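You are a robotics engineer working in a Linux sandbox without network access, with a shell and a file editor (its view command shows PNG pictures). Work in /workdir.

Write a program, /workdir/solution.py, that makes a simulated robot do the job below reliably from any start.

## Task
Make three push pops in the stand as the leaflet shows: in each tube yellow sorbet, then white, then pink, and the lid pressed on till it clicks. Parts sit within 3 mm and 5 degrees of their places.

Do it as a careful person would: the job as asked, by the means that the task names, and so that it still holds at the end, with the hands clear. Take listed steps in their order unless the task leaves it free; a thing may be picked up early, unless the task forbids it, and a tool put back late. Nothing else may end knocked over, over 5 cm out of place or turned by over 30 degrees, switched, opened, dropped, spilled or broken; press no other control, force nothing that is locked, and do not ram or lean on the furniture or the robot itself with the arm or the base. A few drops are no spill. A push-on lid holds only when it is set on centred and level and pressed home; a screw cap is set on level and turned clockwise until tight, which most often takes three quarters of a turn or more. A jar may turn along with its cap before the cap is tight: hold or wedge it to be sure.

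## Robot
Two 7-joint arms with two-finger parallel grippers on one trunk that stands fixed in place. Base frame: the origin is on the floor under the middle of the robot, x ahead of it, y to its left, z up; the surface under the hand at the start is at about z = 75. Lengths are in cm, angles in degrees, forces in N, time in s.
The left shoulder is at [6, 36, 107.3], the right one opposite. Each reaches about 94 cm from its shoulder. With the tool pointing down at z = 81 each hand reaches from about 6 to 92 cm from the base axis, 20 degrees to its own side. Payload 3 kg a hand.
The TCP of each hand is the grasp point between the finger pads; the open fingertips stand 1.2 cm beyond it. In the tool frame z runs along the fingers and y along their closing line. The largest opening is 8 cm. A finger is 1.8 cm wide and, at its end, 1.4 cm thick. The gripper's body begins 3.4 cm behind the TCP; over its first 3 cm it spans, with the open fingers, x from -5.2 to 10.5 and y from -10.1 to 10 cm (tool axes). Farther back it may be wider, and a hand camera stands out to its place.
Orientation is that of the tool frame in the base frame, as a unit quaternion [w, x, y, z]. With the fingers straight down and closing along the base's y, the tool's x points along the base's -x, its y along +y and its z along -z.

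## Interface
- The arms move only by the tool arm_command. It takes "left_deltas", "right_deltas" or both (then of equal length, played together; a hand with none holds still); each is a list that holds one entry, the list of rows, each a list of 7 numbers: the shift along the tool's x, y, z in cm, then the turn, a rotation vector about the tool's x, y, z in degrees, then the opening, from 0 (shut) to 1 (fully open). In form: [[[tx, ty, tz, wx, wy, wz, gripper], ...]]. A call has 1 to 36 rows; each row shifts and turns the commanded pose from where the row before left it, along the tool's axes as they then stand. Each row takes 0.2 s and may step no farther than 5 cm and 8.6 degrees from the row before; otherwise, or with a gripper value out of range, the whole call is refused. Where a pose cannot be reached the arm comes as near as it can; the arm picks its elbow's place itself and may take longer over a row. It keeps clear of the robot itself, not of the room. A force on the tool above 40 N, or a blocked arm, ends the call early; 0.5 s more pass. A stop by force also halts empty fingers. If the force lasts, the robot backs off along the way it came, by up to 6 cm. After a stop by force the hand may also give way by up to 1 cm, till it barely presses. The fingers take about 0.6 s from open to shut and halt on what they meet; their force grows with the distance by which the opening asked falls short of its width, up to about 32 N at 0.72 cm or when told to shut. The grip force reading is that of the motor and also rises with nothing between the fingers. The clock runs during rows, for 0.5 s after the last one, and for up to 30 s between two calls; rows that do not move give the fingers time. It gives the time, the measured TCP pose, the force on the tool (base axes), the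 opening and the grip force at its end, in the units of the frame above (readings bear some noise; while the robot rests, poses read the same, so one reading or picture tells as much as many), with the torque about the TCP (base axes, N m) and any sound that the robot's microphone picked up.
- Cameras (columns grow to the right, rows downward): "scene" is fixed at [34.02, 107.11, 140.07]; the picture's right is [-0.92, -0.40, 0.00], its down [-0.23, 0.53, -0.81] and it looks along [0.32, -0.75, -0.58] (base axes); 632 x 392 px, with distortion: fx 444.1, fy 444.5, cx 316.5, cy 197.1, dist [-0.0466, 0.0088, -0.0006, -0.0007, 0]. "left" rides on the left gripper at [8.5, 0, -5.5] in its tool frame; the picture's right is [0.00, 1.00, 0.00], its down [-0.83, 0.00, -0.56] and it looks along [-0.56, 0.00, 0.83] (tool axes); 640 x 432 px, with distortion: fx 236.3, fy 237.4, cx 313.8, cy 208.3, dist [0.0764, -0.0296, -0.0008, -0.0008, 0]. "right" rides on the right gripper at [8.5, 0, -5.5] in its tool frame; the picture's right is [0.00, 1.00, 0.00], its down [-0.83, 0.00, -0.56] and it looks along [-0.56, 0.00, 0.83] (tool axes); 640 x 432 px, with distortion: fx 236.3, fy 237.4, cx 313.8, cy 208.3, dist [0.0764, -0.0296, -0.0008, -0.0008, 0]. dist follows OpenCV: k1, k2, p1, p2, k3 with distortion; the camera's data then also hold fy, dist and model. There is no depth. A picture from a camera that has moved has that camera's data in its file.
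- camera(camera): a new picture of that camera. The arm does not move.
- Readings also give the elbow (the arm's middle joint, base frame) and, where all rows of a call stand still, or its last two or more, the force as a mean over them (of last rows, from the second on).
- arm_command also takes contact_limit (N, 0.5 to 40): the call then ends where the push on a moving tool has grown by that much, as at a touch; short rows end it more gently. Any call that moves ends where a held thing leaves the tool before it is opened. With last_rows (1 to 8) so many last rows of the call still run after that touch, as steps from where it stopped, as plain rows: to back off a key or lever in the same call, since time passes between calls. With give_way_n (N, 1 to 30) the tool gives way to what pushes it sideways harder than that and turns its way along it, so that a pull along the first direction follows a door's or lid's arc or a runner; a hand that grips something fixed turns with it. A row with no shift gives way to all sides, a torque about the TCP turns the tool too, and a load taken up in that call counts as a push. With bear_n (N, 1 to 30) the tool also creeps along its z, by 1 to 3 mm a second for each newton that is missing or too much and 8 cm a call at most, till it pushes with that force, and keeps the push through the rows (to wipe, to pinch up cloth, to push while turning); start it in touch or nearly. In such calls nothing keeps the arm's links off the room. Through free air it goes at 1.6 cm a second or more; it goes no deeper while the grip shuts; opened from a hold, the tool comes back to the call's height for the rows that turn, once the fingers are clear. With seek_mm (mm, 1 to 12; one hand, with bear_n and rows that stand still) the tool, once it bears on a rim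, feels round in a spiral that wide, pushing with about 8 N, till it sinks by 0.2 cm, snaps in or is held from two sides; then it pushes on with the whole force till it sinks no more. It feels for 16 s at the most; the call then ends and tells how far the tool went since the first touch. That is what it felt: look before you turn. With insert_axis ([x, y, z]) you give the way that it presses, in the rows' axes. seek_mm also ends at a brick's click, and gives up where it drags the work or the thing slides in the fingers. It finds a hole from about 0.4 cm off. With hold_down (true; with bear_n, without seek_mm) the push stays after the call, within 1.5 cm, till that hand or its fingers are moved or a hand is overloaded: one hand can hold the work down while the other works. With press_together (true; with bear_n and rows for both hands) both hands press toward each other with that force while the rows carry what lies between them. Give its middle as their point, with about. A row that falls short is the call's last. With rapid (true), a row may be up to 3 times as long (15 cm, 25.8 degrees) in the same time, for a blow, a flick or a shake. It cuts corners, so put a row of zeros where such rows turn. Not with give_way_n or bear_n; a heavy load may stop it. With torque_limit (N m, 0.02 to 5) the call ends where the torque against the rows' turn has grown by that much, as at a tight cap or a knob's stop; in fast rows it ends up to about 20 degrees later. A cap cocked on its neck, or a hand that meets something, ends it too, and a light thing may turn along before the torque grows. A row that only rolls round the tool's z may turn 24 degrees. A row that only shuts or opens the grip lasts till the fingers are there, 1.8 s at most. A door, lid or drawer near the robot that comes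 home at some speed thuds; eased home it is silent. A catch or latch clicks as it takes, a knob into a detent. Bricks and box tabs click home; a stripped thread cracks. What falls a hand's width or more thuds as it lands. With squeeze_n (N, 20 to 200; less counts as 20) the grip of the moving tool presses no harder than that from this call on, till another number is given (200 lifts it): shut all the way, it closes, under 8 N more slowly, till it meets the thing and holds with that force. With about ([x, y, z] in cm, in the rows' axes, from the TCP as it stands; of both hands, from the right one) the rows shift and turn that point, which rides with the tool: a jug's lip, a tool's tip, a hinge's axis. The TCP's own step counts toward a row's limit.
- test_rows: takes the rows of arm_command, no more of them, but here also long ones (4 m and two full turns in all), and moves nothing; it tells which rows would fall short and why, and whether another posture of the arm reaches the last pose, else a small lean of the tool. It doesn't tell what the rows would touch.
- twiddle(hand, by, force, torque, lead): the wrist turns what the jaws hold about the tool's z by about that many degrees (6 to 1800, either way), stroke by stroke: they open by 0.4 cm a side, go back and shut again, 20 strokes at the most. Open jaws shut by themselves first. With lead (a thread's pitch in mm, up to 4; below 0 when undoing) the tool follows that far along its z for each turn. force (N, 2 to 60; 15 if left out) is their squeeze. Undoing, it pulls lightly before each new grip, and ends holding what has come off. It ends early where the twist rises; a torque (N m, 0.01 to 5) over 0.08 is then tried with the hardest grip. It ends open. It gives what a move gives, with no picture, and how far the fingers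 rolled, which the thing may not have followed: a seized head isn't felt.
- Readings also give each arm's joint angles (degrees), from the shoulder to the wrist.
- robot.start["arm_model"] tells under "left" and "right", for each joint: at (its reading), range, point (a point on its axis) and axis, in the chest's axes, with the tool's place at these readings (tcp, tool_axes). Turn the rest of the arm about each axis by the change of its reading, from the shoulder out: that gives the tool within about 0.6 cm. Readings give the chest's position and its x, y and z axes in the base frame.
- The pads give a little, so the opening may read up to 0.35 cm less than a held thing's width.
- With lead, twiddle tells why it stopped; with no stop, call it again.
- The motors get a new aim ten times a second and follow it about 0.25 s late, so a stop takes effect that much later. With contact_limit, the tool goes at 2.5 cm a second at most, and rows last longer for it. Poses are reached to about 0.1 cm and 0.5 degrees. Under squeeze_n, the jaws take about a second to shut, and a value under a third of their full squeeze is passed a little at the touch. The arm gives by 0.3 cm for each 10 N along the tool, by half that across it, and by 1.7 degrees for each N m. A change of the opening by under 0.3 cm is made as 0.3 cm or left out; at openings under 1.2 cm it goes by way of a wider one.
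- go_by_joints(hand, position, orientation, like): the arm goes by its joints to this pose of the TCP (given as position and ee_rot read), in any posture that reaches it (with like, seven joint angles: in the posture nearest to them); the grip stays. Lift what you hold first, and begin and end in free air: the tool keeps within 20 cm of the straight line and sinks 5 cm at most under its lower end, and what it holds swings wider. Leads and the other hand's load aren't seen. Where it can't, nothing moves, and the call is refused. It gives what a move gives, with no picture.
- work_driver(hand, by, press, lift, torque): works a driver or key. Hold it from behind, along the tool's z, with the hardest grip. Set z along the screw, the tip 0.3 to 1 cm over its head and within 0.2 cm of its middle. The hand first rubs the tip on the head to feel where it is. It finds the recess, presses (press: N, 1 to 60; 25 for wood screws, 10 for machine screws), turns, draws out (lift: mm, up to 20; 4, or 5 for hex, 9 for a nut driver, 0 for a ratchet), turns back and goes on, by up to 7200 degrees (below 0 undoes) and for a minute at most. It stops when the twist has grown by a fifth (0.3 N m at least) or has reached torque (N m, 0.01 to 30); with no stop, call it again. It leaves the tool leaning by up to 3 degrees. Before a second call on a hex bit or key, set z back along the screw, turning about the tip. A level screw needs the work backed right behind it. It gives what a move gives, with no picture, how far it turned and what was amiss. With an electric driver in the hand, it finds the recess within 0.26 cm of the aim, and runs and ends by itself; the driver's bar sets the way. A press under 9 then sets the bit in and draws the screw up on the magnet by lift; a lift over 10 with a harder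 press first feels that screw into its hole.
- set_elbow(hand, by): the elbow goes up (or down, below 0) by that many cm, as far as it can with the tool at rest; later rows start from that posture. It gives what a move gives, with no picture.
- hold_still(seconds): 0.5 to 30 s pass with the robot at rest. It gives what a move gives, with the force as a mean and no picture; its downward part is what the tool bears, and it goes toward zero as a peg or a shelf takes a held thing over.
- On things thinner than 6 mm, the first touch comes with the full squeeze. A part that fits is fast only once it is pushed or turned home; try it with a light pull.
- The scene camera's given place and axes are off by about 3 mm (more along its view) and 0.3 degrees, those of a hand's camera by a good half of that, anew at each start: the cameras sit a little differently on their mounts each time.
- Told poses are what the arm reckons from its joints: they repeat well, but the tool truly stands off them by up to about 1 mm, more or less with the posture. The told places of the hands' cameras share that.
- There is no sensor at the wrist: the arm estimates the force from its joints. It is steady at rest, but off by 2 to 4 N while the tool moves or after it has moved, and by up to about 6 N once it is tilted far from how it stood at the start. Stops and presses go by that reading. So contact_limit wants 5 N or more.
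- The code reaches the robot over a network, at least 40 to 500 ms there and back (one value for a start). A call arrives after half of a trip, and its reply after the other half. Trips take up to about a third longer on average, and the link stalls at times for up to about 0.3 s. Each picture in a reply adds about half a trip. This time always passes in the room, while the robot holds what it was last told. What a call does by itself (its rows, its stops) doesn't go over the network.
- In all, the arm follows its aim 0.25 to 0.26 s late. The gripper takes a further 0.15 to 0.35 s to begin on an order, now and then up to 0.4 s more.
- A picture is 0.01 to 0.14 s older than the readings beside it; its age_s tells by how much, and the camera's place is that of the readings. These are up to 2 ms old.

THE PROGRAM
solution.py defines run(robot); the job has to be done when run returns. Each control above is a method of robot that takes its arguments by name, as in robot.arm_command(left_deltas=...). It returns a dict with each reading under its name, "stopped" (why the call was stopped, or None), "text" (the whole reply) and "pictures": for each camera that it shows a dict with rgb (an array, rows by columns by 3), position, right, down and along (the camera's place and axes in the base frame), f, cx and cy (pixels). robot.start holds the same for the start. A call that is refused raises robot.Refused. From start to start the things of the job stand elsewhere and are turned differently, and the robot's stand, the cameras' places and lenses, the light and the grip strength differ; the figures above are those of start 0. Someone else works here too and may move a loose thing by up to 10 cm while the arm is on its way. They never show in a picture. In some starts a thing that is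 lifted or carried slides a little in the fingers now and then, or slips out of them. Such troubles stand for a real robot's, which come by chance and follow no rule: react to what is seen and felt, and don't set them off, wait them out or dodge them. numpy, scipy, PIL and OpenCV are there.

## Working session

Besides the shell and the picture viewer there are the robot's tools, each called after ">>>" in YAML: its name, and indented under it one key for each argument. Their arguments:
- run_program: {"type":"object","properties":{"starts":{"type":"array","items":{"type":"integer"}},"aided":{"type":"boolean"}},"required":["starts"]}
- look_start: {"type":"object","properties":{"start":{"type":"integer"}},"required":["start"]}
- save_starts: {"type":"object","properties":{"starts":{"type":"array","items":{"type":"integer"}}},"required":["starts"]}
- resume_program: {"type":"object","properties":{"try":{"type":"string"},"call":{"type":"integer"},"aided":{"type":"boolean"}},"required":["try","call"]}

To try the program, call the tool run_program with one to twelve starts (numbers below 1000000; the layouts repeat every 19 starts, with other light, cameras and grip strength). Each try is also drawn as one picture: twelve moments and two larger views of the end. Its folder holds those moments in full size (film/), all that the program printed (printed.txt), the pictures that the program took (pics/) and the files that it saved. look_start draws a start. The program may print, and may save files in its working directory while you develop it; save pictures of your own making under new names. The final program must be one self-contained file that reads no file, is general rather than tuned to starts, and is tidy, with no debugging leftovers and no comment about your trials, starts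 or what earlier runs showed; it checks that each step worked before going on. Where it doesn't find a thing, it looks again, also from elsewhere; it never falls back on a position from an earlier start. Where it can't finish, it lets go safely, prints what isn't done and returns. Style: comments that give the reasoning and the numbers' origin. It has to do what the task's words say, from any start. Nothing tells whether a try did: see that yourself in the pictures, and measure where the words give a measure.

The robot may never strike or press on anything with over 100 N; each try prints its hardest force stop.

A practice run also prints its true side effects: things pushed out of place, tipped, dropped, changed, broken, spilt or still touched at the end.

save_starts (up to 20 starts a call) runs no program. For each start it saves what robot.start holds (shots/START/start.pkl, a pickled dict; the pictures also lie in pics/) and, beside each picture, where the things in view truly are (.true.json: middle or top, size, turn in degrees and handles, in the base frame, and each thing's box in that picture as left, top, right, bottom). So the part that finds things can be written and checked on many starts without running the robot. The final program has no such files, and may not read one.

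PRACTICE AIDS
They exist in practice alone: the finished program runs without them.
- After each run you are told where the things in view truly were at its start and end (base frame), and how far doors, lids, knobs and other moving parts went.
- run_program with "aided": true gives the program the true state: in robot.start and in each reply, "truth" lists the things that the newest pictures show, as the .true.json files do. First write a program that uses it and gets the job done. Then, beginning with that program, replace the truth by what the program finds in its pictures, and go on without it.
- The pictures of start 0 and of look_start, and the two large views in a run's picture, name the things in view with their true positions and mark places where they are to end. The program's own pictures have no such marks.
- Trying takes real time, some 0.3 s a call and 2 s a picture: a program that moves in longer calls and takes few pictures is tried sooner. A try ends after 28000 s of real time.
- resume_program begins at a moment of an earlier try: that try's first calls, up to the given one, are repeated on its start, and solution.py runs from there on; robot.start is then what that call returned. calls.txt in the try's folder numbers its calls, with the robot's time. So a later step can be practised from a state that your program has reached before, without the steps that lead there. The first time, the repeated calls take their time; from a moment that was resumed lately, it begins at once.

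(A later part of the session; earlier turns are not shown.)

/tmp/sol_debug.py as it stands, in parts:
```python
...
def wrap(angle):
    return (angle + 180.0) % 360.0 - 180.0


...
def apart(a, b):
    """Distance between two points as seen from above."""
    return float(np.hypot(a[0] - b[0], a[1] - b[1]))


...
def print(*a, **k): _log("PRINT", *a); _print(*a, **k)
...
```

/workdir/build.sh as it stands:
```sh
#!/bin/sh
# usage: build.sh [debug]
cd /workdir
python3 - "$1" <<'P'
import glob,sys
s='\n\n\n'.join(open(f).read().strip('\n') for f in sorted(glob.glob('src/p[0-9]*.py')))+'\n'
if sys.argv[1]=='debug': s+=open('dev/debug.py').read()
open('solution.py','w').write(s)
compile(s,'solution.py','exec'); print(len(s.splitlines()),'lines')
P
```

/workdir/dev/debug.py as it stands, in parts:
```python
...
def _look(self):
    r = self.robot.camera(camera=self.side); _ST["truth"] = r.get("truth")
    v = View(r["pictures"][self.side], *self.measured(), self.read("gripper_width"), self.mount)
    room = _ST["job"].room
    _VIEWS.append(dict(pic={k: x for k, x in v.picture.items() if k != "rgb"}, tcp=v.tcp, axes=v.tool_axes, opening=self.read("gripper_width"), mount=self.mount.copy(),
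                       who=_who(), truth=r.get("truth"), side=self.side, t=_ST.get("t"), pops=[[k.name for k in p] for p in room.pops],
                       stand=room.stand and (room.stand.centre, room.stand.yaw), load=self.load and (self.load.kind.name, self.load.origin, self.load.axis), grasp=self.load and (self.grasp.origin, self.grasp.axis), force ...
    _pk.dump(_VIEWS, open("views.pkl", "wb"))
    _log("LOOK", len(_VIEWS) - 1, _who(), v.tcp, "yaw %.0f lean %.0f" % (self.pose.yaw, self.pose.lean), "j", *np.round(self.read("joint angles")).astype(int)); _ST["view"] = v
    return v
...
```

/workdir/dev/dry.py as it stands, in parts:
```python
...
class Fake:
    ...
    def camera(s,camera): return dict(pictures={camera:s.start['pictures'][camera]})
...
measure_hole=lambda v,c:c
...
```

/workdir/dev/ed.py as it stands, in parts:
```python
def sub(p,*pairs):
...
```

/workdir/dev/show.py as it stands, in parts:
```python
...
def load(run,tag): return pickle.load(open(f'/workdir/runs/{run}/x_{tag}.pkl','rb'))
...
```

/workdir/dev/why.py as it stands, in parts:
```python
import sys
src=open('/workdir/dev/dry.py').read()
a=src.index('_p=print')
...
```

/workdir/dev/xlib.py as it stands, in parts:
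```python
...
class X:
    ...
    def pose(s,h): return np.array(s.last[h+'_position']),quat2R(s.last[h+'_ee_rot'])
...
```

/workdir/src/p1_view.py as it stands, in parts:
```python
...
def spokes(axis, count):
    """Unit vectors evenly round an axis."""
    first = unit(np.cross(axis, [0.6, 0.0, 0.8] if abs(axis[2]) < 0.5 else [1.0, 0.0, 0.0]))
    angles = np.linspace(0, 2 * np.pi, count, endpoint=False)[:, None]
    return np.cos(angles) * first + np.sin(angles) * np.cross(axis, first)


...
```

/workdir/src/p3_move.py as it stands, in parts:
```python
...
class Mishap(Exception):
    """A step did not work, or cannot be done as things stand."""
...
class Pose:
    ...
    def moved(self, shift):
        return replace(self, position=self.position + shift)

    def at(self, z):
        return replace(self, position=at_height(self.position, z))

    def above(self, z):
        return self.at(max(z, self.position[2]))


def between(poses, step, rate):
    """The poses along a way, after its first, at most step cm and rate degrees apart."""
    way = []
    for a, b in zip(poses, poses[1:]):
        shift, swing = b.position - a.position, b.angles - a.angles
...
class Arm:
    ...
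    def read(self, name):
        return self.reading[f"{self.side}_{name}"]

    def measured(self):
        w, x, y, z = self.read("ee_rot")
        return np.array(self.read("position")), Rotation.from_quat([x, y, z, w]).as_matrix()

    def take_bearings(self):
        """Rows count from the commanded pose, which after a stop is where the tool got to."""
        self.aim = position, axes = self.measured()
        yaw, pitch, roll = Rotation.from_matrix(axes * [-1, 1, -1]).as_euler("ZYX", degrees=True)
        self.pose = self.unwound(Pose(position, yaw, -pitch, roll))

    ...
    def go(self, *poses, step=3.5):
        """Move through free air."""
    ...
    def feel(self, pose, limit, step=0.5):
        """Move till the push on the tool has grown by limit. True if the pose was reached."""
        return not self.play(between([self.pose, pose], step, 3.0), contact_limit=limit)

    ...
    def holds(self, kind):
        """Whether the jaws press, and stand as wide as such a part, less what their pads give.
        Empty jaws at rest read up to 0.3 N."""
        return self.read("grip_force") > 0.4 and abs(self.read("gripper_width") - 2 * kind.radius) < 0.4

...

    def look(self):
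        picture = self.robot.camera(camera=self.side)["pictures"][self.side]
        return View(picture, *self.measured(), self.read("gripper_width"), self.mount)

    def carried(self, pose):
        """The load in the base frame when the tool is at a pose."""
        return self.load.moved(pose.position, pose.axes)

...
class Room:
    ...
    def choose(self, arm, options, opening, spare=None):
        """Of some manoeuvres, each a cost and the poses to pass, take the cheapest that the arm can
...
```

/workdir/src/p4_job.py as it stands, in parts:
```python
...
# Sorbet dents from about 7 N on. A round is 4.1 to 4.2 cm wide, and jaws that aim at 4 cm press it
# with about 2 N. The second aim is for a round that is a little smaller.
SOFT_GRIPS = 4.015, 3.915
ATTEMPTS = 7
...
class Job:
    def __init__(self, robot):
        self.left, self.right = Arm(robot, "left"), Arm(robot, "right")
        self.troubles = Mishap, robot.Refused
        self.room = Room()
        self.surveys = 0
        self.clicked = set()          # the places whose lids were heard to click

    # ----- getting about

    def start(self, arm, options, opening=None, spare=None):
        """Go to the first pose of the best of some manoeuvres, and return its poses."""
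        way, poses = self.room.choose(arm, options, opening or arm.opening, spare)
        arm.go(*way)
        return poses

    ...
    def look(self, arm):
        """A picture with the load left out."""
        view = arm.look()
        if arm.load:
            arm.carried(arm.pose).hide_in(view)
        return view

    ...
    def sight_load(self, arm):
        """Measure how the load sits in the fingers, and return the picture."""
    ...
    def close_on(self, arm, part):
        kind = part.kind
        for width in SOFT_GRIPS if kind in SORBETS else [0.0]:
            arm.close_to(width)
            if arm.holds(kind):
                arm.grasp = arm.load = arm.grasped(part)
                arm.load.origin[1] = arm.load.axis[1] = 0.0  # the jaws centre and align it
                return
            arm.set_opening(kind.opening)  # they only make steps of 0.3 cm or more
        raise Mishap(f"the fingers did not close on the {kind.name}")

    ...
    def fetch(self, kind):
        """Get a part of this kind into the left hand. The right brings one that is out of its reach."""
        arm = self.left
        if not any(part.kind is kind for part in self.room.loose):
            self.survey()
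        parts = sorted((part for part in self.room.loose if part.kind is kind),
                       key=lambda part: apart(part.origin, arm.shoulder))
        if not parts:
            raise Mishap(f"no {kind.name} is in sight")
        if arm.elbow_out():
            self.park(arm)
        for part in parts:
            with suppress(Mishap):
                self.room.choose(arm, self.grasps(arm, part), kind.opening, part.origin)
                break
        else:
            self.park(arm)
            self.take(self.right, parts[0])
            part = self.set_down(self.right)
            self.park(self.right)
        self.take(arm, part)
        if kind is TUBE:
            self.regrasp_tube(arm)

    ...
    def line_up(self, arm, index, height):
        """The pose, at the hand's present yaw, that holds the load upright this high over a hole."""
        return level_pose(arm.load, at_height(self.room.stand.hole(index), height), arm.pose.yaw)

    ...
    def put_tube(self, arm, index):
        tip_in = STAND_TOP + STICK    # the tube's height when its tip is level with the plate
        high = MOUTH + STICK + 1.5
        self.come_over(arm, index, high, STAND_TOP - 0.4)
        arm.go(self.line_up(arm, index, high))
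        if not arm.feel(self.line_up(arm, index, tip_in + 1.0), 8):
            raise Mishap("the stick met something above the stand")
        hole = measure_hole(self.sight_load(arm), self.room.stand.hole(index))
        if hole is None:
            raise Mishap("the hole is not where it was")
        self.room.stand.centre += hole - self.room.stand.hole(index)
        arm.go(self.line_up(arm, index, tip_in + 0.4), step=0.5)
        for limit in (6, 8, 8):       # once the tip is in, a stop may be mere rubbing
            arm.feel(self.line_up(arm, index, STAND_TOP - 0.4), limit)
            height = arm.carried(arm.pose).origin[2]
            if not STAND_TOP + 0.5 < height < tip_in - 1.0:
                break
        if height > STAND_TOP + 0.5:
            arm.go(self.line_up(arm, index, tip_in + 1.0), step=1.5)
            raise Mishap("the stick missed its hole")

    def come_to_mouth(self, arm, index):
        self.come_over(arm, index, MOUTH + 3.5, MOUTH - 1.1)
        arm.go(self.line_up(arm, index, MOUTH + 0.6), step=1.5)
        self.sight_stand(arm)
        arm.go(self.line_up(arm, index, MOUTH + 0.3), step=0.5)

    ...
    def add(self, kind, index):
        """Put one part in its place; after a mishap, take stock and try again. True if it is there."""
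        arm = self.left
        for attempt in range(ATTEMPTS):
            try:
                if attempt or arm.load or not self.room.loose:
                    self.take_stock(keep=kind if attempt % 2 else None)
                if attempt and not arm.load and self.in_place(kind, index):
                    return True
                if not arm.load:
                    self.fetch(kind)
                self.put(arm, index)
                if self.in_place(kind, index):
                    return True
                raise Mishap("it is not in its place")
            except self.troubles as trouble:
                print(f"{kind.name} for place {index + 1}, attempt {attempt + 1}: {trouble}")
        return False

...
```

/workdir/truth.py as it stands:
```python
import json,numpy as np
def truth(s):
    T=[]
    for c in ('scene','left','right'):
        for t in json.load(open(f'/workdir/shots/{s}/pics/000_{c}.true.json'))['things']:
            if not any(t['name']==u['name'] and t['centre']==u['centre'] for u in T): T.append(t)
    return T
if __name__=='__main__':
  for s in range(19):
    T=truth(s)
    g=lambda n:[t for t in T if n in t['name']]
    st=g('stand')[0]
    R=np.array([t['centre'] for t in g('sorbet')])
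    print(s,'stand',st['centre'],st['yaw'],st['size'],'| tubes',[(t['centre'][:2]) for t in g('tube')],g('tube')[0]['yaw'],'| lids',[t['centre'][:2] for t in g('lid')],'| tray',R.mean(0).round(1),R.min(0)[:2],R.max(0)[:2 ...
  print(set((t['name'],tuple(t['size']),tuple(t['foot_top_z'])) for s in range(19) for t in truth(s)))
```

```bash
cd /workdir; ls runs | tail -30 | tr '\n' ' '; cat dev/lg.py; cat dev/ed.py; grep -l "missed its hole" runs/*/log.txt
```

```text
013_start8 014_start0 014_start1 015_start0 016_start0 016_start1 017_start1 018_start0 018_start1 018_start2 018_start6 019_start1 019_start2 020_start1 020_start14 021_start0 021_start2 021_start8 022_start10 022_start3 022_start4 022_start5 022_start6 022_start7 022_start8 022_start9 023_start10 023_start14 024_start13 024_start14 """lg.py RUN [n before] [pattern]: the log lines before each PRINT"""
import sys,re
L=open('/workdir/runs/%s/log.txt'%sys.argv[1]).read().split('\n'); n=int(sys.argv[2]) if len(sys.argv)>2 else 4; pat=sys.argv[3] if len(sys.argv)>3 else 'PRINT'; mx=int(sys.argv[4]) if len(sys.argv)>4 else 99
def short(l):
    l=re.sub(r' j( -?\d+){7}','',l); l=l.replace('array','').replace('stopped in row','row'); l=re.sub(r'(<\w+)<\w+ ',r'\1 ',l); return re.sub(r'(?<=\S) +',' ',l.replace('[ ','['))[:150]
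for i,l in enumerate(L):
    if re.search(pat,l) and 'cpu' not in l and mx>0:
        mx-=1; print(*[short(x) for x in L[max(i-n,0):i+1]],sep='\n'); n and print()
def sub(p,*pairs):
    p='/workdir/'+p; s=open(p).read()
    for a,b in pairs:
        if isinstance(a,tuple):
            i=s.index(a[0]); j=s.index(a[1],i) if a[1] else len(s); s=s[:i]+b+s[j:]
        else:
            assert s.count(a)==1,(a,s.count(a)); s=s.replace(a,b)
    open(p,'w').write(s)
runs/016_start0/log.txt
runs/021_start2/log.txt
runs/021_start8/log.txt
runs/022_start6/log.txt
runs/022_start9/log.txt
```

```bash
cd /workdir/dev; for r in 021_start2 021_start8 022_start6 022_start9; do echo "## $r"; python3 lg.py $r 11 "missed its hole" 2; done
```

```text
## 021_start2
  69.9 held tube [4.04 -0.08 3.09] ax 29.6 d [0.35 -0.08 -1.12] s 0.53 err [0.38 0.39 1.02] tilt 89
  75.0 LOOK 14 sight_load<sight_stand [47.91 33.82 103.18] yaw -90 lean 10
  75.0 held tube [4.17 -0.13 3.48] ax 36.0 d [0.14 -0.05 0.39] s 0.73 err [-0.14 0.79 0.59] tilt 31
  75.0 stand [55.4 35.74] -0.0 s 0.92 ('err', ([-0.1 , 0.04]))
  81.2 play feel<put_tube 16 [47.95, 34.44, 95.93] F [-1.5, 0.0, 2.3] w 4.72 32.4 
  81.2 LOOK 15 sight_load<put_tube [47.95 34.44 95.93] yaw -90 lean 36
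  81.2 held tube [4.18 -0.17 3.49] ax 35.9 d [0.01 -0.03 0. ] s 0.58 err [-0.1 0.98 0.25] tilt 5
  81.2 hole [47.97 35.79 82.8 ] ('d', ([0.07, 0.05]), ([-0.03, 0.09]))
  85.6 play feel<put_tube 16 [48.07, 34.64, 90.21] F [-1.2, -0.8, 2.9] w 4.72 32.8 row 13 (left hand): the force on the tool changed 
  86.6 play feel<put_tube 6 [48.07, 34.64, 90.21] F [-0.9, -0.2, 2.0] w 4.72 33.1 row 2 (left hand): the force on the tool changed 
  87.7 play feel<put_tube 6 [48.07, 34.62, 90.21] F [-0.8, -0.2, 2.2] w 4.72 32.2 row 2 (left hand): the force on the tool changed 
  89.2 PRINT tube for place 1: the stick missed its hole

## 021_start8
  75.4 LOOK 13 sight_load<regrasp_tube [50.33 72.55 89.33] yaw 40 lean -48
  75.4 held tube [3.72 0.04 4.22] ax 41.6 d [0.02 0.04 -0. ] s 0.13 err [-0.2 0.19 -0.02] tilt 90
  79.8 LOOK 14 sight_load<sight_stand [54.91 33.49 104.13] yaw 33 lean 10
  79.8 held tube [3.77 0.04 4.23] ax 41.6 d [0.07 0.04 0.01] s 0.22 err [-0.18 0.17 -0.03] tilt 32
  79.8 stand [55.39 26.04] -86.9 s 0.93 ('err', ([-0.01, 0.04]))
  86.2 play feel<put_tube 16 [54.96, 33.49, 96.22] F [-1.4, 1.0, 0.3] w 4.75 25.3 
  86.2 LOOK 15 sight_load<put_tube [54.96 33.49 96.22] yaw 33 lean 42
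  86.2 held tube [3.8 0.03 4.21] ax 41.8 d [0.1 0.03 -0.01] s 0.22 err [-0.21 0.19 -0.05] tilt 2
  86.2 hole [54.92 33.48 82.8 ] ('d', ([-0.07, -0.05]), ([-0.09, -0.01]))
  91.5 play feel<put_tube 16 [54.86, 33.49, 95.21] F [-1.6, 1.4, -0.6] w 4.72 25.2 row 3 (left hand): the force on the tool changed 
  92.6 play go<put_tube 1 [54.84, 33.42, 96.22] F [-1.2, 2.0, -0.3] w 4.72 25.3 
  92.6 PRINT tube for place 1: the stick missed its hole

## 022_start6
  76.4 LOOK 13 sight_load<regrasp_tube [60.44 49.27 89.42] yaw 14 lean -48
  76.4 held tube [3.67 0.08 4.21] ax 42.0 d [-0.03 0.08 -0.01] s 0.72 err [0.09 0.07 -0.07] tilt 90
  81.1 LOOK 14 sight_load<sight_stand [62.42 32.17 104.2 ] yaw 28 lean 10
  81.1 held tube [3.72 0.09 4.21] ax 42.1 d [0.01 0.09 -0.02] s 0.78 err [0.04 -0.02 0.08] tilt 32
  81.1 stand [64.03 24.87] -77.4 s 0.95 ('err', ([0.13, -0.03]))
  88.7 play feel<put_tube 16 [62.56, 32.13, 96.27] F [-0.3, 0.9, 1.2] w 4.72 30.8 
  88.7 LOOK 15 sight_load<put_tube [62.56 32.13 96.27] yaw 28 lean 42
  88.7 held tube [3.69 0.1 4.22] ax 42.1 d [-0.02 0.1 -0.01] s 0.68 err [-0.01 -0.02 0.07] tilt 0
  88.7 hole [62.32 32.18 82.8 ] ('d', ([-0.07, -0.01]), ([0.11, -0.03]))
  95.3 play feel<put_tube 16 [62.49, 32.06, 95.25] F [-1.6, 0.6, 1.4] w 4.72 31.2 row 3 (left hand): the force on the tool changed 
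  96.3 play go<put_tube 1 [62.24, 32.04, 96.22] F [-1.5, 0.5, 0.6] w 4.72 30.7 
  96.3 PRINT tube for place 1, attempt 1: the stick missed its hole

## 022_start9
  80.3 LOOK 13 sight_load<regrasp_tube [51.09 56.32 89.34] yaw 24 lean -48
  80.3 held tube [3.68 0.05 3.94] ax 42.0 d [-0.09 0.05 -0.28] s 0.53 err [0.04 0.16 0.14] tilt 89
  86.2 LOOK 14 sight_load<sight_stand [48.18 24.37 103.85] yaw -59 lean 10
  86.2 held tube [3.63 0.05 3.91] ax 42.3 d [-0.14 0.05 -0.3 ] s 0.59 err [-0.05 0.05 0.11] tilt 31
  86.2 stand [51.72 30.96] 60.5 s 0.86 ('err', ([-0.18, 0.16]))
  93.7 play feel<put_tube 16 [48.21, 24.3, 95.93] F [2.1, -0.2, -0.1] w 4.69 35.2 
  93.7 LOOK 15 sight_load<put_tube [48.21 24.3 95.93] yaw -59 lean 42
  93.7 held tube [3.72 0.04 3.96] ax 41.7 d [-0.05 0.04 -0.26] s 0.75 err [-0.09 0.1 0. ] tilt 1
  93.7 hole [48.11 24.39 82.8 ] ('d', ([0.08, -0.03]), ([-0.04, 0.09]))
  97.8 play feel<put_tube 16 [48.34, 24.25, 95.07] F [1.1, 1.1, -1.3] w 4.69 34.9 row 3 (left hand): the force on the tool changed 
  99.0 play go<put_tube 1 [48.07, 24.21, 96.02] F [1.2, 0.5, 0.2] w 4.69 35.4 
  99.0 PRINT tube for place 1, attempt 1: the stick missed its hole

 279.8 LOOK 44 sight_load<regrasp_tube [56.8 65.84 89.35] yaw 30 lean -48
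 279.8 held tube [3.68 0.01 4.14] ax 41.8 d [-0.08 0.01 -0.02] s 0.45 err [-0.12 0.08 -0.08] tilt 89
 285.9 LOOK 45 sight_load<sight_stand [55.61 37.39 103.97] yaw -60 lean 10
 285.9 held tube [3.72 0.02 4.11] ax 42.5 d [-0.05 0.02 -0.04] s 0.45 err [-0.06 0.02 -0.07] tilt 31
 285.9 stand [51.71 30.8 ] 60.6 s 0.70 ('err', ([-0.19, 0. ]))
 293.5 play feel<put_tube 16 [55.5, 37.27, 96.15] F [1.3, 0.4, -1.7] w 4.69 34.9 
 293.5 LOOK 46 sight_load<put_tube [55.5 37.27 96.15] yaw -60 lean 43
 293.5 held tube [3.78 0.03 3.99] ax 41.7 d [0.01 0.03 -0.16] s 0.66 err [-0.09 0.1 0.05] tilt 1
 293.5 hole [55.52 37.37 82.8 ] ('d', ([0.12, 0.04]), ([-0.13, 0.07]))
 298.0 play feel<put_tube 16 [55.64, 37.25, 94.7] F [-0.7, 0.0, -1.7] w 4.69 35.0 row 3 (left hand): the force on the tool changed 
 298.9 play go<put_tube 1 [55.59, 37.07, 96.07] F [0.4, 1.1, -2.9] w 4.69 35.4 
 298.9 PRINT tube for place 3, attempt 1: the stick missed its hole
```

```bash
cd /workdir/dev; cp -r ../src ../src_v4; python3 - <<'P'
from ed import sub
sub('src/p3_move.py',
('''    def look(self):
        picture =''','''    def look(self):
        """A picture with the tool at rest. What the tool has missed its aim by is made good from here."""
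        self.reading = self.robot.hold_still(seconds=0.5)
        self.take_bearings()
        picture ='''))
sub('src/p4_job.py',
(('''        hole = measure_hole(self.sight_load(arm), self.room.stand.hole(index))''','''    def come_to_mouth'''),
'''        # The stick's point finds the hole from 3 mm off. Where the picture errs by more, try round about.
        for nudge in (0.0, *(0.25 * spokes(UP, 6)[[0, 2, 4, 1, 3, 5]])):
            hole = measure_hole(self.sight_load(arm), self.room.stand.hole(index))
            if hole is None:
                raise Mishap("the hole is not where it was")
            self.room.stand.centre += hole - self.room.stand.hole(index)
            arm.go(self.line_up(arm, index, tip_in + 0.4).moved(nudge), step=0.5)
            for limit in (6, 8, 8):   # once the tip is in, a stop may be mere rubbing
                arm.feel(self.line_up(arm, index, STAND_TOP - 0.4).moved(nudge), limit)
                height = arm.carried(arm.pose).origin[2]
                if height < STAND_TOP + 0.5:
                    return
                if height > tip_in - 0.3:
                    break
            arm.go(self.line_up(arm, index, tip_in + 1.0).moved(nudge), step=1.5)
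        raise Mishap("the stick missed its hole")

'''))
sub('dev/debug.py',
('''    r = self.robot.camera(camera=self.side); _ST["truth"] = r.get("truth")
''','''    self.reading = self.robot.hold_still(seconds=0.5); _off = self.measured()[0] - self.pose.position; self.take_bearings()
    r = self.robot.camera(camera=self.side); _ST["truth"] = r.get("truth")
'''),
('''"j", *np.round''','''"off", _off, "j", *np.round'''))
P
cat dry.py | head -80
```

```text
"""Kinematic dry run with perception replaced by the truth."""
import sys,pickle,os,time,numpy as np
sys.path.insert(0,'/workdir'); from truth import truth
os.makedirs('/tmp/dry',exist_ok=True); LEAF=pickle.load(open('/workdir/dev/leaf.pkl','rb')); os.chdir('/tmp/dry')
exec(compile(open('/workdir/solution.py').read(),'solution.py','exec'))
class Fake:
    class Refused(Exception): pass
    def __init__(s,n):
        s.start=pickle.load(open(f'/workdir/shots/{n}/start.pkl','rb')); s.st=dict(s.start); s.calls=0
    def arm_command(s,**kw):
        s.calls+=1; st=s.st=dict(s.st)
        for h in ('left','right'):
            for rows in kw.get(h+'_deltas',[]):
                assert 1<=len(rows)<=36
                q=st[h+'_ee_rot']; R=Rotation.from_quat([*q[1:],q[0]]).as_matrix(); p=np.array(st[h+'_position'])
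                for r in rows:
                    assert np.linalg.norm(r[:3])<=5 and np.linalg.norm(r[3:6])<=8.6,r
                    p=p+R@r[:3]; R=R@turn(r[3:6],1); st['time']+=max(.2,np.linalg.norm(r[:3])/2.5*('contact_limit' in kw))
                q=Rotation.from_matrix(R).as_quat(); st[h+'_ee_rot']=[q[3],*q[:3]]; st[h+'_position']=p; st[h+'_gripper_width']=r[6]*8 or 5.2; st[h+'_grip_force']=5; st['heard']=['snap']; st['time']+=.8
        return st
    def test_rows(s,**kw): return {}
    def camera(s,camera): return dict(pictures={camera:s.start['pictures'][camera]})
KEY={"tube":"pop tube","yellow sorbet":"passion","white sorbet":"coconut","pink sorbet":"raspberry","lid":"lid"}
def survey(self):
    room=self.room; st=[t for t in T if 'stand' in t['name']][0]
    if room.stand: raise SystemExit('second survey')
    room.stand=Stand(at_height(st['centre'],STAND_TOP),st['yaw'])
    if apart(room.stand.hole(0),self.left.shoulder)>apart(room.stand.hole(2),self.left.shoulder): room.stand.yaw+=180
    for k in KINDS:
        for t in T:
            if KEY[k.name] in t['name']:
                c=np.array(t['centre']); a=heading(t['yaw']+90)
                room.loose.append(Part(k,c-.3*a,a) if k is TUBE else Part(k,at_height(c,k.rests_at),UP))
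    room.leaflet=Leaflet(*LEAF[N%19]) if N%19 in LEAF else Leaflet(np.array([max(82,max(p.origin[0] for p in room.loose if abs(p.origin[1]-st['centre'][1])<22)+5),st['centre'][1],75.]),0)
    plan=Plan([58,36],60,TABLE,.5); P=plan.points.reshape(-1,3); ok=(room.distance(P+UP)>2.5)&(P[:,0]>33)&(P[:,1]<86)&(P[:,1]>-15)
    room.bare=plan,ndimage.distance_transform_edt(ok.reshape(plan.points.shape[:2]))*plan.step
Job.survey=survey; Job.sight=lambda s,a,p:None; Job.sight_load=lambda s,a:None; Job.sight_stand=lambda s,a:None
measure_hole=lambda v,c:c
measure_seated=lambda v,k,h:0; Arm.holds=lambda s,k,f=0:True
_ch=Room.choose
def choose(s,arm,options,opening,spare=None):
    w,p=_ch(s,arm,options,opening,spare); who=sys._getframe(2).f_code.co_name
    if who in('take','come_over','regrasp_tube','set_down'):
        g=p[-1] if who!='regrasp_tube' else p[2]
        OUT.append('%s%s%.0f/%.0f%s'%(arm.side[0]*(arm.side=='right'),{'take':'T','come_over':'>','regrasp_tube':'R(%.0f,%.0f)'%tuple(g.position[:2]),'set_down':'H(%.0f,%.0f)'%tuple(g.position[:2])}[who],g.yaw-arm.azimuth(g.position),g.lean,('r%.0f'%g.roll if g.roll else '')+('!%.1f'%c if (c:=s.clearance(arm,[p[0],*between(p,2,12)],opening,spare))<.8 else '')))
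    return w,p
Room.choose=choose
_p=print
for N in map(int,sys.argv[1:]):
    T=truth(N); OUT=[]; r=Fake(N); t0=time.time()
    print=lambda *a,**k: OUT.append('['+' '.join(map(str,a))+']') if not str(a[0]).startswith(('  lid','cpu')) else None
    try: run(r)
    except SystemExit as e: OUT.append(str(e))
    _p(N,'t %.0f calls %d cpu %.0f'%(r.st['time'],r.calls,time.time()-t0),*[o for o in OUT if not (o[0] in 'T>' and o.endswith('/0') and abs(float(o[1:].split('/')[0]))<50)])
```

```bash
cd /workdir/dev; python3 lg.py 022_start6 0 "PRINT"; python3 lg.py 022_start4 0 "PRINT"; python3 lg.py 022_start6 12 "yellow sorbet for place ., attempt 1" 1
```

```text
  96.3 PRINT tube for place 1, attempt 1: the stick missed its hole
 161.1 PRINT tube for place 2, attempt 1: the tube is not where it was
 363.5 PRINT yellow sorbet for place 2, attempt 1: the yellow sorbet has slipped out of the fingers
 416.1 PRINT yellow sorbet for place 2, attempt 2: the yellow sorbet has slipped out of the fingers
 513.1 PRINT yellow sorbet for place 3, attempt 1: no yellow sorbet is in sight
 575.9 PRINT yellow sorbet for place 3, attempt 2: no yellow sorbet is in sight
 641.2 PRINT yellow sorbet for place 3, attempt 3: no yellow sorbet is in sight
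 708.7 PRINT yellow sorbet for place 3, attempt 4: no yellow sorbet is in sight
 773.8 PRINT yellow sorbet for place 3, attempt 5: no yellow sorbet is in sight
 842.3 PRINT yellow sorbet for place 3, attempt 6: no yellow sorbet is in sight
 910.7 PRINT yellow sorbet for place 3, attempt 7: no yellow sorbet is in sight
 910.7 PRINT Not done: pop 3 lacks its yellow sorbet and what follows.
1022.9 PRINT pink sorbet for place 1, attempt 1: the stand is not where it was
1045.9 PRINT pink sorbet for place 1, attempt 2: the stand is not in sight
1154.1 PRINT pink sorbet for place 2, attempt 1: the pink sorbet has slipped out of the fingers
1247.6 PRINT lid for place 1, attempt 1: the lid is not where it was
1299.8 PRINT lid for place 1, attempt 2: the lid is not where it was
1350.3 PRINT lid for place 1, attempt 3: the lid is not where it was
1403.9 PRINT lid for place 1, attempt 4: the lid is not where it was
1454.5 PRINT lid for place 1, attempt 5: the lid is not where it was
1501.7 PRINT lid for place 1, attempt 6: the lid is not where it was
1554.5 PRINT lid for place 1, attempt 7: the lid is not where it was
1554.5 PRINT Not done: pop 1 lacks its lid and what follows.
1560.4 PRINT lid for place 2, attempt 1: the lid is not where it was
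1609.2 PRINT lid for place 2, attempt 2: the lid is not where it was
1656.3 PRINT lid for place 2, attempt 3: the lid is not where it was
1706.5 PRINT lid for place 2, attempt 4: the lid is not where it was
1754.3 PRINT lid for place 2, attempt 5: the lid is not where it was
1801.8 PRINT lid for place 2, attempt 6: the lid is not where it was
1851.7 PRINT lid for place 2, attempt 7: the lid is not where it was
1851.7 PRINT Not done: pop 2 lacks its lid and what follows.
 108.9 PRINT tube for place 2, attempt 1: the tube is not where it was
 211.7 PRINT tube for place 3, attempt 1: the tube is not where it was
 252.8 PRINT tube for place 3, attempt 2: the tube is not where it was
 293.4 PRINT tube for place 3, attempt 3: the tube is not where it was
 333.5 PRINT tube for place 3, attempt 4: the tube is not where it was
 384.7 PRINT tube for place 3, attempt 5: the tube is not where it was
 427.0 PRINT tube for place 3, attempt 6: the tube is not where it was
 468.1 PRINT tube for place 3, attempt 7: the tube is not where it was
 468.1 PRINT Not done: pop 3 lacks its tube and what follows.
 496.4 PRINT yellow sorbet for place 1, attempt 1: the yellow sorbet sits badly in the fingers
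 535.2 PRINT yellow sorbet for place 1, attempt 2: the yellow sorbet sits badly in the fingers
 606.0 PRINT yellow sorbet for place 1, attempt 3: the yellow sorbet sits badly in the fingers
 641.2 PRINT yellow sorbet for place 1, attempt 4: the yellow sorbet sits badly in the fingers
 708.8 PRINT yellow sorbet for place 1, attempt 5: the yellow sorbet sits badly in the fingers
 771.5 PRINT yellow sorbet for place 1, attempt 6: the yellow sorbet sits badly in the fingers
 838.3 PRINT yellow sorbet for place 1, attempt 7: the yellow sorbet sits badly in the fingers
 838.3 PRINT Not done: pop 1 lacks its yellow sorbet and what follows.
 910.6 PRINT yellow sorbet for place 2, attempt 1: the yellow sorbet sits badly in the fingers
 948.4 PRINT yellow sorbet for place 2, attempt 2: the yellow sorbet sits badly in the fingers
1015.8 PRINT yellow sorbet for place 2, attempt 3: the yellow sorbet sits badly in the fingers
1056.1 PRINT yellow sorbet for place 2, attempt 4: the yellow sorbet sits badly in the fingers
1122.1 PRINT yellow sorbet for place 2, attempt 5: the yellow sorbet sits badly in the fingers
1161.3 PRINT yellow sorbet for place 2, attempt 6: the yellow sorbet sits badly in the fingers
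1235.7 PRINT yellow sorbet for place 2, attempt 7: the yellow sorbet sits badly in the fingers
1235.7 PRINT Not done: pop 2 lacks its yellow sorbet and what follows.
 348.8 sight yellow sorbet [66.96 -3.73 75.35] d [-0.16 0.09 0.15] s 0.87 err [0.16 -0.03 -0.08] tilt 0
 350.6 LOOK 58 sight<take [66.89 -3.7 79.89] yaw -30 lean 0
 350.6 sight yellow sorbet [66.86 -3.71 75.39] d [-0.1 0.01 0.04] s 0.87 err [0.06 -0.01 -0.03] tilt 0
 352.8 play feel<take 5 [66.86, -3.66, 77.54] F [0.1, -0.4, 0.8] w 5.65 0.0 
 354.2 play set_opening<close_on 1 [66.83, -3.64, 77.5] F [0.0, -0.5, 0.6] w 4.18 0.5 
 355.6 play set_opening<close_on 1 [66.83, -3.64, 77.5] F [-0.2, -0.5, 0.5] w 5.58 0.0 
 357.0 play set_opening<close_on 1 [66.83, -3.64, 77.5] F [-0.2, -0.5, 0.6] w 4.18 0.7 
 358.8 LOOK 59 sight_load<take [66.88 -3.73 84.54] yaw -30 lean 0
 358.8 held yellow sorbet [0.11 0.03 2.15] ax 0.3 d [0.18 0.03 0.04] s 0.92 err [0.01 0.06 0.07] tilt 0
 363.5 play go<start 13 [64.14, 24.91, 95.7] F [0.1, 1.1, 0.9] w 4.18 0.1 thud
 363.5 LOOK 60 sight_load<sight_stand [64.14 24.91 95.7 ] yaw 12 lean 0
 363.5 held yellow sorbet [-0.55 -0.03 1.41] ax 18.8 d [-0.48 -0.03 -0.7 ] s 0.43 err [2.62 -7.33 10.91] tilt 0
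 363.5 PRINT yellow sorbet for place 2, attempt 1: the yellow sorbet has slipped out of the fingers
```

```bash
cd /workdir/dev; cat e12.py 2>/dev/null | head -60; head -c 1500 ../runs/024_start13/printed.txt; ls ../runs/024_start13
```

```text
def run(robot):
    x=X(robot); L='left'; T=robot.start['truth']; log=open('g.txt','w'); rng=np.random.default_rng(1)
    z=lambda w,dz=0:[0,0,dz,0,0,0,w/8]
    x.move('right',[45,-30,105],ori(0))
    x.cmd(L,[z(5.6)]); x.g[L]=5.6/8
    for i,t in enumerate([t for t in T if 'sorbet' in t['name']]):
        if 'coco' in t['name'] and i>1: continue
        p=t['centre'][:2]; y0=t['yaw']; y0=y0+90*round((-30-y0)/90)
        x.move(L,[*p,95],ori(y0)); x.move(L,[*p,82],ori(y0)); x.move(L,[*p,82],ori(y0)); x.move(L,[*p,77.55],ori(y0),step=1)
        if np.linalg.norm(x.pose(L)[0]-[*p,77.55])>.3: x.move(L,[*p,85],ori(y0)); continue
        bad=0
        for rep in range(24):
            off=rng.uniform(-11,11); x.move(L,[*p,77.55],ori(y0+off)); r0=x.last
            o=r0['left_gripper_width']; tg=o-.1*np.ceil((o-4.08)/.1-1e-6); aim=tg+.03
            r=x.cmd(L,[z(aim)]); r2=robot.hold_still(seconds=1)
            print(t['name'][0]+str(i),'%.0f'%off,'%.2f'%tg,r['left_gripper_width'],r['left_grip_force'],r2['left_gripper_width'],r2['left_grip_force'],'%.2f'%(r['time']-r0['time']),file=log,flush=True)
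            x.cmd(L,[z(5.6)])
            bad+=r['left_grip_force']<.3 and r['left_gripper_width']<4.09
            if bad>2: break
        x.move(L,[*p,85],ori(y0))
calls.txt
film
film.png
g.txt
pics
printed.txt
solution.py
```

```bash
cd /workdir/dev; python3 - <<'P'
import glob,numpy as np,collections
for f in sorted(glob.glob('../runs/024_*/g.txt')):
    D=collections.defaultdict(list)
    for l in open(f):
        a=l.split(); D[a[0]].append([float(x) for x in a[1:]])
    for k,v in D.items():
        v=np.array(v); o=np.argsort(v[:,5])
        print(f[8:19],k,'tg',v[:,1].min(),v[:,1].max(),'F2 pct',np.percentile(v[:,5],[0,10,25,50,75,100]).round(1),'low:',[(v[i,0],v[i,1],v[i,4],v[i,5]) for i in o[:3]].__str__().replace('np.float64',''))
P
```

```text
024_start13 p0 tg 3.99 4.07 F2 pct [1.3 1.5 2.1 2.4 2.5 3.1] low: [((-8.0), (4.07), (4.11), (1.3)), ((6.0), (4.07), (4.11), (1.3)), ((10.0), (3.99), (4.07), (1.5))]
024_start13 c1 tg 3.99 4.07 F2 pct [1.  2.  2.4 3.3 3.9 4.8] low: [((9.0), (4.07), (4.14), (1.0)), ((10.0), (4.05), (4.11), (1.7)), ((10.0), (4.07), (4.11), (2.0))]
024_start13 r2 tg 3.99 4.07 F2 pct [0.9 0.9 1.2 1.4 2.  2.8] low: [((8.0), (4.04), (4.09), (0.9)), ((8.0), (4.07), (4.09), (0.9)), ((7.0), (4.07), (4.09), (0.9))]
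024_start13 p3 tg 3.99 4.07 F2 pct [0.9 1.3 1.6 2.  2.3 3.1] low: [((-3.0), (4.07), (4.11), (0.9)), ((-10.0), (4.07), (4.09), (1.1)), ((-2.0), (4.07), (4.11), (1.2))]
024_start13 r5 tg 3.99 4.07 F2 pct [0.9 1.1 1.3 1.6 2.  2.8] low: [((11.0), (4.05), (4.07), (0.9)), ((-5.0), (4.05), (4.07), (1.0)), ((3.0), (4.04), (4.09), (1.1))]
024_start13 p6 tg 3.99 4.07 F2 pct [1.2 1.5 1.6 2.2 2.7 3.2] low: [((-0.0), (4.07), (4.14), (1.2)), ((2.0), (4.07), (4.11), (1.3)), ((6.0), (4.07), (4.11), (1.5))]
024_start13 r8 tg 3.99 4.07 F2 pct [0.8 0.9 1.3 1.6 2.1 2.6] low: [((6.0), (4.07), (4.11), (0.8)), ((10.0), (4.01), (4.07), (0.8)), ((10.0), (4.07), (4.11), (0.9))]
024_start14 p0 tg 4.0 4.07 F2 pct [1.  1.3 1.6 2.2 2.8 3.6] low: [((-10.0), (4.07), (4.09), (1.0)), ((11.0), (4.07), (4.12), (1.1)), ((6.0), (4.07), (4.12), (1.3))]
024_start14 c1 tg 4.0 4.07 F2 pct [1.5 2.8 3.4 4.3 5.1 6.1] low: [((-10.0), (4.07), (4.12), (1.5)), ((9.0), (4.07), (4.12), (2.5)), ((-8.0), (4.07), (4.12), (2.7))]
024_start14 r2 tg 4.0 4.07 F2 pct [0.4 0.9 1.2 1.4 2.  2.7] low: [((10.0), (4.07), (4.09), (0.4)), ((7.0), (4.07), (4.12), (0.9)), ((7.0), (4.07), (4.09), (0.9))]
024_start14 p3 tg 4.0 4.07 F2 pct [0.3 1.2 1.5 2.2 2.9 3.3] low: [((-11.0), (4.07), (4.12), (0.3)), ((-10.0), (4.07), (4.09), (0.4)), ((-4.0), (4.07), (4.12), (1.2))]
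024_start14 r5 tg 4.0 4.07 F2 pct [0.8 1.3 1.5 2.  2.4 3.2] low: [((11.0), (4.07), (4.09), (0.8)), ((-8.0), (4.07), (4.09), (0.9)), ((-9.0), (4.0), (4.03), (1.3))]
024_start14 p6 tg 4.0 4.07 F2 pct [0.9 1.3 1.7 2.2 2.5 3.4] low: [((-9.0), (4.07), (4.09), (0.9)), ((-4.0), (4.07), (4.12), (1.2)), ((5.0), (4.07), (4.12), (1.3))]
024_start14 r8 tg 4.0 4.07 F2 pct [0.7 1.1 1.3 1.8 2.  2.7] low: [((10.0), (4.07), (4.09), (0.7)), ((-4.0), (4.07), (4.09), (0.9)), ((8.0), (4.07), (4.09), (1.1))]
```

```bash
cd /workdir/dev; python3 - <<'P'
from ed import sub
sub('src/p3_move.py',
('''        return self.at(max(z, self.position[2]))
''','''        return self.at(max(z, self.position[2]))

    def likeness(self, other):
        """1 for the same pose, falling to a third at 4 cm or 12 degrees from it."""
        swing = wrap(self.angles - other.angles) / 12
        return np.exp(-swing @ swing - (np.linalg.norm(self.position - other.position) / 4) ** 2)
'''))
sub('src/p4_job.py',
('''SOFT_GRIPS = 4.015, 3.915''','''SOFT_GRIPS = 3.99, 3.89'''),
('''# with about 2 N. The second aim is for a round that is a little smaller.''','''# with 1 to 4 N. The second aim is for a round that the first holds with less.'''),
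('''        self.clicked = set()          # the places whose lids were heard to click
''','''        self.clicked = set()          # the places whose lids were heard to click
        self.begun = self.left.pose   # where the latest manoeuvre began,
        self.failed = []              # and those that went wrong in the present step
'''),
('''        """Go to the first pose of the best of some manoeuvres, and return its poses."""
        way, poses = self.room.choose(arm, options, opening or arm.opening, spare)
''','''        """Go to the first pose of the best of some manoeuvres, and return its poses. One that is
        like a failed one costs more, so that a new attempt comes and looks from elsewhere."""
        options = [(cost + 25 * sum(map(poses[0].likeness, self.failed)), poses) for cost, poses in options]
        way, poses = self.room.choose(arm, options, opening or arm.opening, spare)
        self.begun = poses[0]
'''),
('''            if arm.holds(kind):
                arm.grasp''','''            if arm.holds(kind) and arm.read("grip_force") > 1.0:
                arm.grasp'''),
('''        parts = sorted((part for part in self.room.loose if part.kind is kind),
                       key=lambda part: apart(part.origin, arm.shoulder))
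''','''        parts = sorted((part for part in self.room.loose if part.kind is kind),
                       key=lambda part: (sum(apart(part.origin, pose.position) < 4.5 for pose in self.failed),
                                         apart(part.origin, arm.shoulder)))
'''),
('''        arm = self.left
        for attempt in range(ATTEMPTS):''','''        arm, self.failed = self.left, []
        for attempt in range(ATTEMPTS):'''),
('''            except self.troubles as trouble:
''','''            except self.troubles as trouble:
                self.failed.append(self.begun)
'''))
sub('dev/dry.py',("    def test_rows","    def hold_still(s,seconds): s.calls+=1; s.st['time']+=seconds; return s.st\n    def test_rows"))
P
cd ..; ./build.sh; cd dev; timeout 500 python3 dry.py 0 4 11 14
```

```text
1551 lines
0 t 335 calls 200 cpu 9 R(50,73)0/-48 >-46/42 R(50,73)0/-48 >-53/42 R(50,73)0/-48 >-59/42 >-31/-0 >-44/-0 >-31/-0 >-38/-0 >-44/-0 >-31/-0 >-38/-0 T-6/10 >-44/10 [lid for place 2, attempt 1: the right arm has no clear way] second survey
4 t 388 calls 227 cpu 11 R(60,56)0/-48 >-81/42 T-18/10!0.5 R(60,56)0/-48 >-97/42 T-23/20 R(60,59)-0/-48 >-98/42 >-81/0 >-82/0 >-83/0 >-81/0 >-82/0 >-83/-0 >-81/0 >-82/0 >-83/-0 T-70/0 >-51/0 >-52/0 T-30/0!0.3 >-53/0
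11 t 386 calls 227 cpu 9 R(46,65)27/-48 >40/42 R(47,76)0/-48 >-43/42 R(51,74)27/-48 >-36/42 >-13/-0 >-21/-0 >-5/-0 >-13/-0 T-5/10 >-21/10 T22/-10 >25/-10 T-35/10 >9/10
14 t 393 calls 227 cpu 8 R(42,74)27/-48 >-70/42 R(42,74)27/-48 >-75/42 R(42,74)27/-48 >-79/42 >-55/-0 >-60/-0 >-64/0 >-55/-0 >-60/0 >-64/-0 >-55/0 >-60/0 >-64/-0 >-25/-0 T-14/0!0.8 >-30/-0 >-34/-0
```

```bash
cd /workdir/dev; python3 -c "
import sys; sys.path.insert(0,'/workdir')
from truth import truth
for t in truth(0):
    if 'lid' in t['name'] or 'stand' in t['name']: print(t['name'],t['centre'],t['yaw'])
import pickle; print(pickle.load(open('leaf.pkl','rb')).keys())
"; grep -h "PRINT\|SURVEY" ../runs/021_start0/log.txt | cut -c1-200; grep "sight lid" ../runs/021_start0/log.txt | cut -c1-100; timeout 550 python3 dry.py 1 2 3 5 6 7 8 9 10 12 13 15 16 17 18 | grep -o "^[0-9]* t [0-9]*\|\[[^]]*\]\|H([^)]*)" | tr '\n' ' '
```

```text
push pop stand [58.9, 37.0, 78.9] 53.0
push pop lid [85.2, 61.9, 75.7] -67.0
push pop lid [50.0, 58.2, 75.7] 122.0
push pop lid [77.2, 41.9, 75.7] 82.0
dict_keys([1, 13, 16, 18, 3, 4, 5, 6, 7, 8])
  33.8 SURVEY Stand(centre=array([58.9 , 36.92, 82.8 ]), yaw=np.float64(52.50693637356042), support=1.0) Leaflet(foot=array([87.3 , 29.75, 75.  ]), yaw=np.float64(-2.0)) mount [ 0.04 -0.   -0.19  0.04
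 189.9 PRINT tube for place 3: the stand is not where it was
 207.6 SURVEY Stand(centre=array([58.85, 36.86, 82.8 ]), yaw=np.float64(52.63863131190841), support=0.8614862525044177) Leaflet(foot=array([87.3 , 29.75, 75.  ]), yaw=np.float64(-2.0)) mount [ 0.04 -0
 220.7 PRINT tube for place 3: the stand is not where it was
 242.4 SURVEY Stand(centre=array([58.88, 36.9 , 82.8 ]), yaw=np.float64(52.625639291539024), support=0.8683736178439395) Leaflet(foot=array([87.3 , 29.75, 75.  ]), yaw=np.float64(-2.0)) mount [ 0.04 -
 281.3 SURVEY Stand(centre=array([58.88, 36.85, 82.8 ]), yaw=np.float64(52.67697462459142), support=0.8128070045246011) Leaflet(foot=array([87.3 , 29.75, 75.  ]), yaw=np.float64(-2.0)) mount [ 0.04 -0
 334.1 PRINT tube for place 3: the stand is not where it was
 352.3 SURVEY Stand(centre=array([58.89, 36.9 , 82.8 ]), yaw=np.float64(52.613467936328874), support=0.8547683668568645) Leaflet(foot=array([87.3 , 29.75, 75.  ]), yaw=np.float64(-2.0)) mount [ 0.04 -
 425.8 PRINT yellow sorbet for place 2: the stand is not where it was
 446.7 SURVEY Stand(centre=array([58.88, 36.94, 82.8 ]), yaw=np.float64(52.64161930256732), support=0.8483987380753726) Leaflet(foot=array([87.3 , 29.75, 75.  ]), yaw=np.float64(-2.0)) mount [ 0.04 -0
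 460.3 PRINT yellow sorbet for place 2: the stand is not where it was
 483.6 SURVEY Stand(centre=array([58.87, 36.94, 82.8 ]), yaw=np.float64(52.646387530345976), support=0.9032964270104514) Leaflet(foot=array([87.3 , 29.75, 75.  ]), yaw=np.float64(-2.0)) mount [ 0.04 -
 523.7 SURVEY Stand(centre=array([58.86, 36.89, 82.8 ]), yaw=np.float64(52.50781290015326), support=0.8070117126529114) Leaflet(foot=array([87.3 , 29.75, 75.  ]), yaw=np.float64(-2.0)) mount [ 0.04 -0
 555.5 PRINT yellow sorbet for place 2: the stand is not where it was
 576.8 SURVEY Stand(centre=array([58.9 , 36.94, 82.8 ]), yaw=np.float64(52.63594076967306), support=0.8420453577392784) Leaflet(foot=array([87.3 , 29.75, 75.  ]), yaw=np.float64(-2.0)) mount [ 0.04 -0
 626.0 PRINT yellow sorbet for place 3: the stand is not where it was
 646.0 SURVEY Stand(centre=array([58.84, 36.88, 82.8 ]), yaw=np.float64(52.66998384490518), support=0.8981515527066113) Leaflet(foot=array([87.3 , 29.75, 75.  ]), yaw=np.float64(-2.0)) mount [ 0.04 -0
 745.3 PRINT white sorbet for place 3: the stand is not where it was
 765.1 SURVEY Stand(centre=array([58.86, 36.89, 82.8 ]), yaw=np.float64(52.59531270605741), support=0.7767475484113824) Leaflet(foot=array([87.3 , 29.75, 75.  ]), yaw=np.float64(-2.0)) mount [ 0.04 -0
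 780.9 PRINT white sorbet for place 3: the stand is not where it was
 803.3 SURVEY Stand(centre=array([58.89, 36.91, 82.8 ]), yaw=np.float64(52.78368917608848), support=0.8586999590650223) Leaflet(foot=array([87.3 , 29.75, 75.  ]), yaw=np.float64(-2.0)) mount [ 0.04 -0
 841.4 SURVEY Stand(centre=array([58.86, 36.87, 82.8 ]), yaw=np.float64(52.83889903263668), support=0.777452519312037) Leaflet(foot=array([87.3 , 29.75, 75.  ]), yaw=np.float64(-2.0)) mount [ 0.04 -0.
 868.8 PRINT white sorbet for place 3: the stand is not where it was
 887.5 SURVEY Stand(centre=array([58.87, 36.91, 82.8 ]), yaw=np.float64(52.620467675765305), support=0.7728652060425258) Leaflet(foot=array([87.3 , 29.75, 75.  ]), yaw=np.float64(-2.0)) mount [ 0.04 -
 900.5 PRINT white sorbet for place 3: the stand is not where it was
 921.0 SURVEY Stand(centre=array([58.91, 36.93, 82.8 ]), yaw=np.float64(52.74728345102575), support=0.8531048554397267) Leaflet(foot=array([87.3 , 29.75, 75.  ]), yaw=np.float64(-2.0)) mount [ 0.04 -0
 958.3 SURVEY Stand(centre=array([58.87, 36.85, 82.8 ]), yaw=np.float64(52.84755377769348), support=0.8328574827596228) Leaflet(foot=array([87.3 , 29.75, 75.  ]), yaw=np.float64(-2.0)) mount [ 0.04 -0
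 993.7 PRINT white sorbet for place 3: the stand is not where it was
1014.0 SURVEY Stand(centre=array([58.86, 36.88, 82.8 ]), yaw=np.float64(52.62907882993063), support=0.7748931489758089) Leaflet(foot=array([87.3 , 29.75, 75.  ]), yaw=np.float64(-2.0)) mount [ 0.04 -0
1126.5 PRINT pink sorbet for place 3: the round did not go into the mouth
1148.4 SURVEY Stand(centre=array([58.88, 36.94, 82.8 ]), yaw=np.float64(52.774525568856966), support=0.8733069138534443) Leaflet(foot=array([87.3 , 29.75, 75.  ]), yaw=np.float64(-2.0)) mount [ 0.04 -
1167.3 PRINT pink sorbet for place 3: the round did not go into the mouth
1189.8 SURVEY Stand(centre=array([58.89, 36.94, 82.8 ]), yaw=np.float64(52.721270833648845), support=0.8937985591607628) Leaflet(foot=array([87.3 , 29.75, 75.  ]), yaw=np.float64(-2.0)) mount [ 0.04 -
1189.8 PRINT pink sorbet for place 3: the left arm has no clear way
1216.6 SURVEY Stand(centre=array([58.89, 36.9 , 82.8 ]), yaw=np.float64(52.66110830361486), support=0.7758199297131094) Leaflet(foot=array([87.3 , 29.75, 75.  ]), yaw=np.float64(-2.0)) mount [ 0.04 -0
1235.6 PRINT pink sorbet for place 3: the round did not go into the mouth
1257.3 SURVEY Stand(centre=array([58.87, 36.92, 82.8 ]), yaw=np.float64(52.80244197330552), support=0.863107415606812) Leaflet(foot=array([87.3 , 29.75, 75.  ]), yaw=np.float64(-2.0)) mount [ 0.04 -0.
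1257.3 PRINT pink sorbet for place 3: the left arm has no clear way
1286.9 SURVEY Stand(centre=array([58.87, 36.89, 82.8 ]), yaw=np.float64(52.589392236112694), support=0.8391836039363917) Leaflet(foot=array([87.3 , 29.75, 75.  ]), yaw=np.float64(-2.0)) mount [ 0.04 -
1286.9 PRINT pink sorbet for place 3: the left arm has no clear way
1314.3 SURVEY Stand(centre=array([58.84, 36.86, 82.8 ]), yaw=np.float64(52.6661812090248), support=0.8207290545984245) Leaflet(foot=array([87.3 , 29.75, 75.  ]), yaw=np.float64(-2.0)) mount [ 0.04 -0.
1314.3 PRINT pink sorbet for place 3: the left arm has no clear way
1314.3 PRINT Not done: the pink sorbet could not be put in place 3
1327.3 PRINT cpu 284 pics 282
1 t 388 2 t 395 3 t 387 5 t 385 6 t 397 7 t 383 8 t 410 H(43,3) 9 t 384 10 t 384 12 t 396 13 t 388 15 t 385 16 t 384 17 t 399 18 t 422 
```

```bash
cd /workdir/dev; python3 - <<'P'
import pickle,glob,re,numpy as np
L=pickle.load(open('leaf.pkl','rb'))
for f in sorted(glob.glob('../runs/02*/log.txt')):
    n=int(re.search(r'start(\d+)',f)[1])%19
    m=re.search(r'Leaflet\(foot=array\(\[([^]]*)\]\), yaw=np.float64\(([-\d.]+)',open(f).read())
    if m: L[n]=(np.array(eval(m[1]),float),float(m[2]))
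pickle.dump(L,open('leaf.pkl','wb')); print({k:(v[0][:2].round().tolist(),v[1]) for k,v in L.items()})
P
python3 dry.py 0; cd ..; ./build.sh debug
```

```text
{1: ([82.0, 28.0], np.float64(-4.0)), 13: ([84.0, 26.0], np.float64(0.0)), 16: ([87.0, 18.0], np.float64(0.0)), 18: ([80.0, 27.0], np.float64(-2.0)), 3: ([83.0, 25.0], 0.0), 4: ([93.0, 36.0], 3.0), 5: ([88.0, 30.0], -3.0), 6: ([92.0, 28.0], 0.0), 7: ([83.0, 25.0], 0.0), 8: ([81.0, 27.0], 6.0), 0: ([87.0, 30.0], -2.0), 2: ([88.0, 31.0], 0.0), 10: ([89.0, 36.0], 0.0), 9: ([82.0, 29.0], 0.0)}
0 t 387 calls 227 cpu 8 R(50,73)0/-48 >-46/42 R(50,73)0/-48 >-53/42 R(50,73)0/-48 >-59/42 >-31/-0 >-44/-0 >-31/-0 >-38/-0 >-44/-0 >-31/-0 >-38/-0 T-6/10 >-44/10 T25/-10 >-8/-10 T-3/25 >-14/25
1644 lines
```

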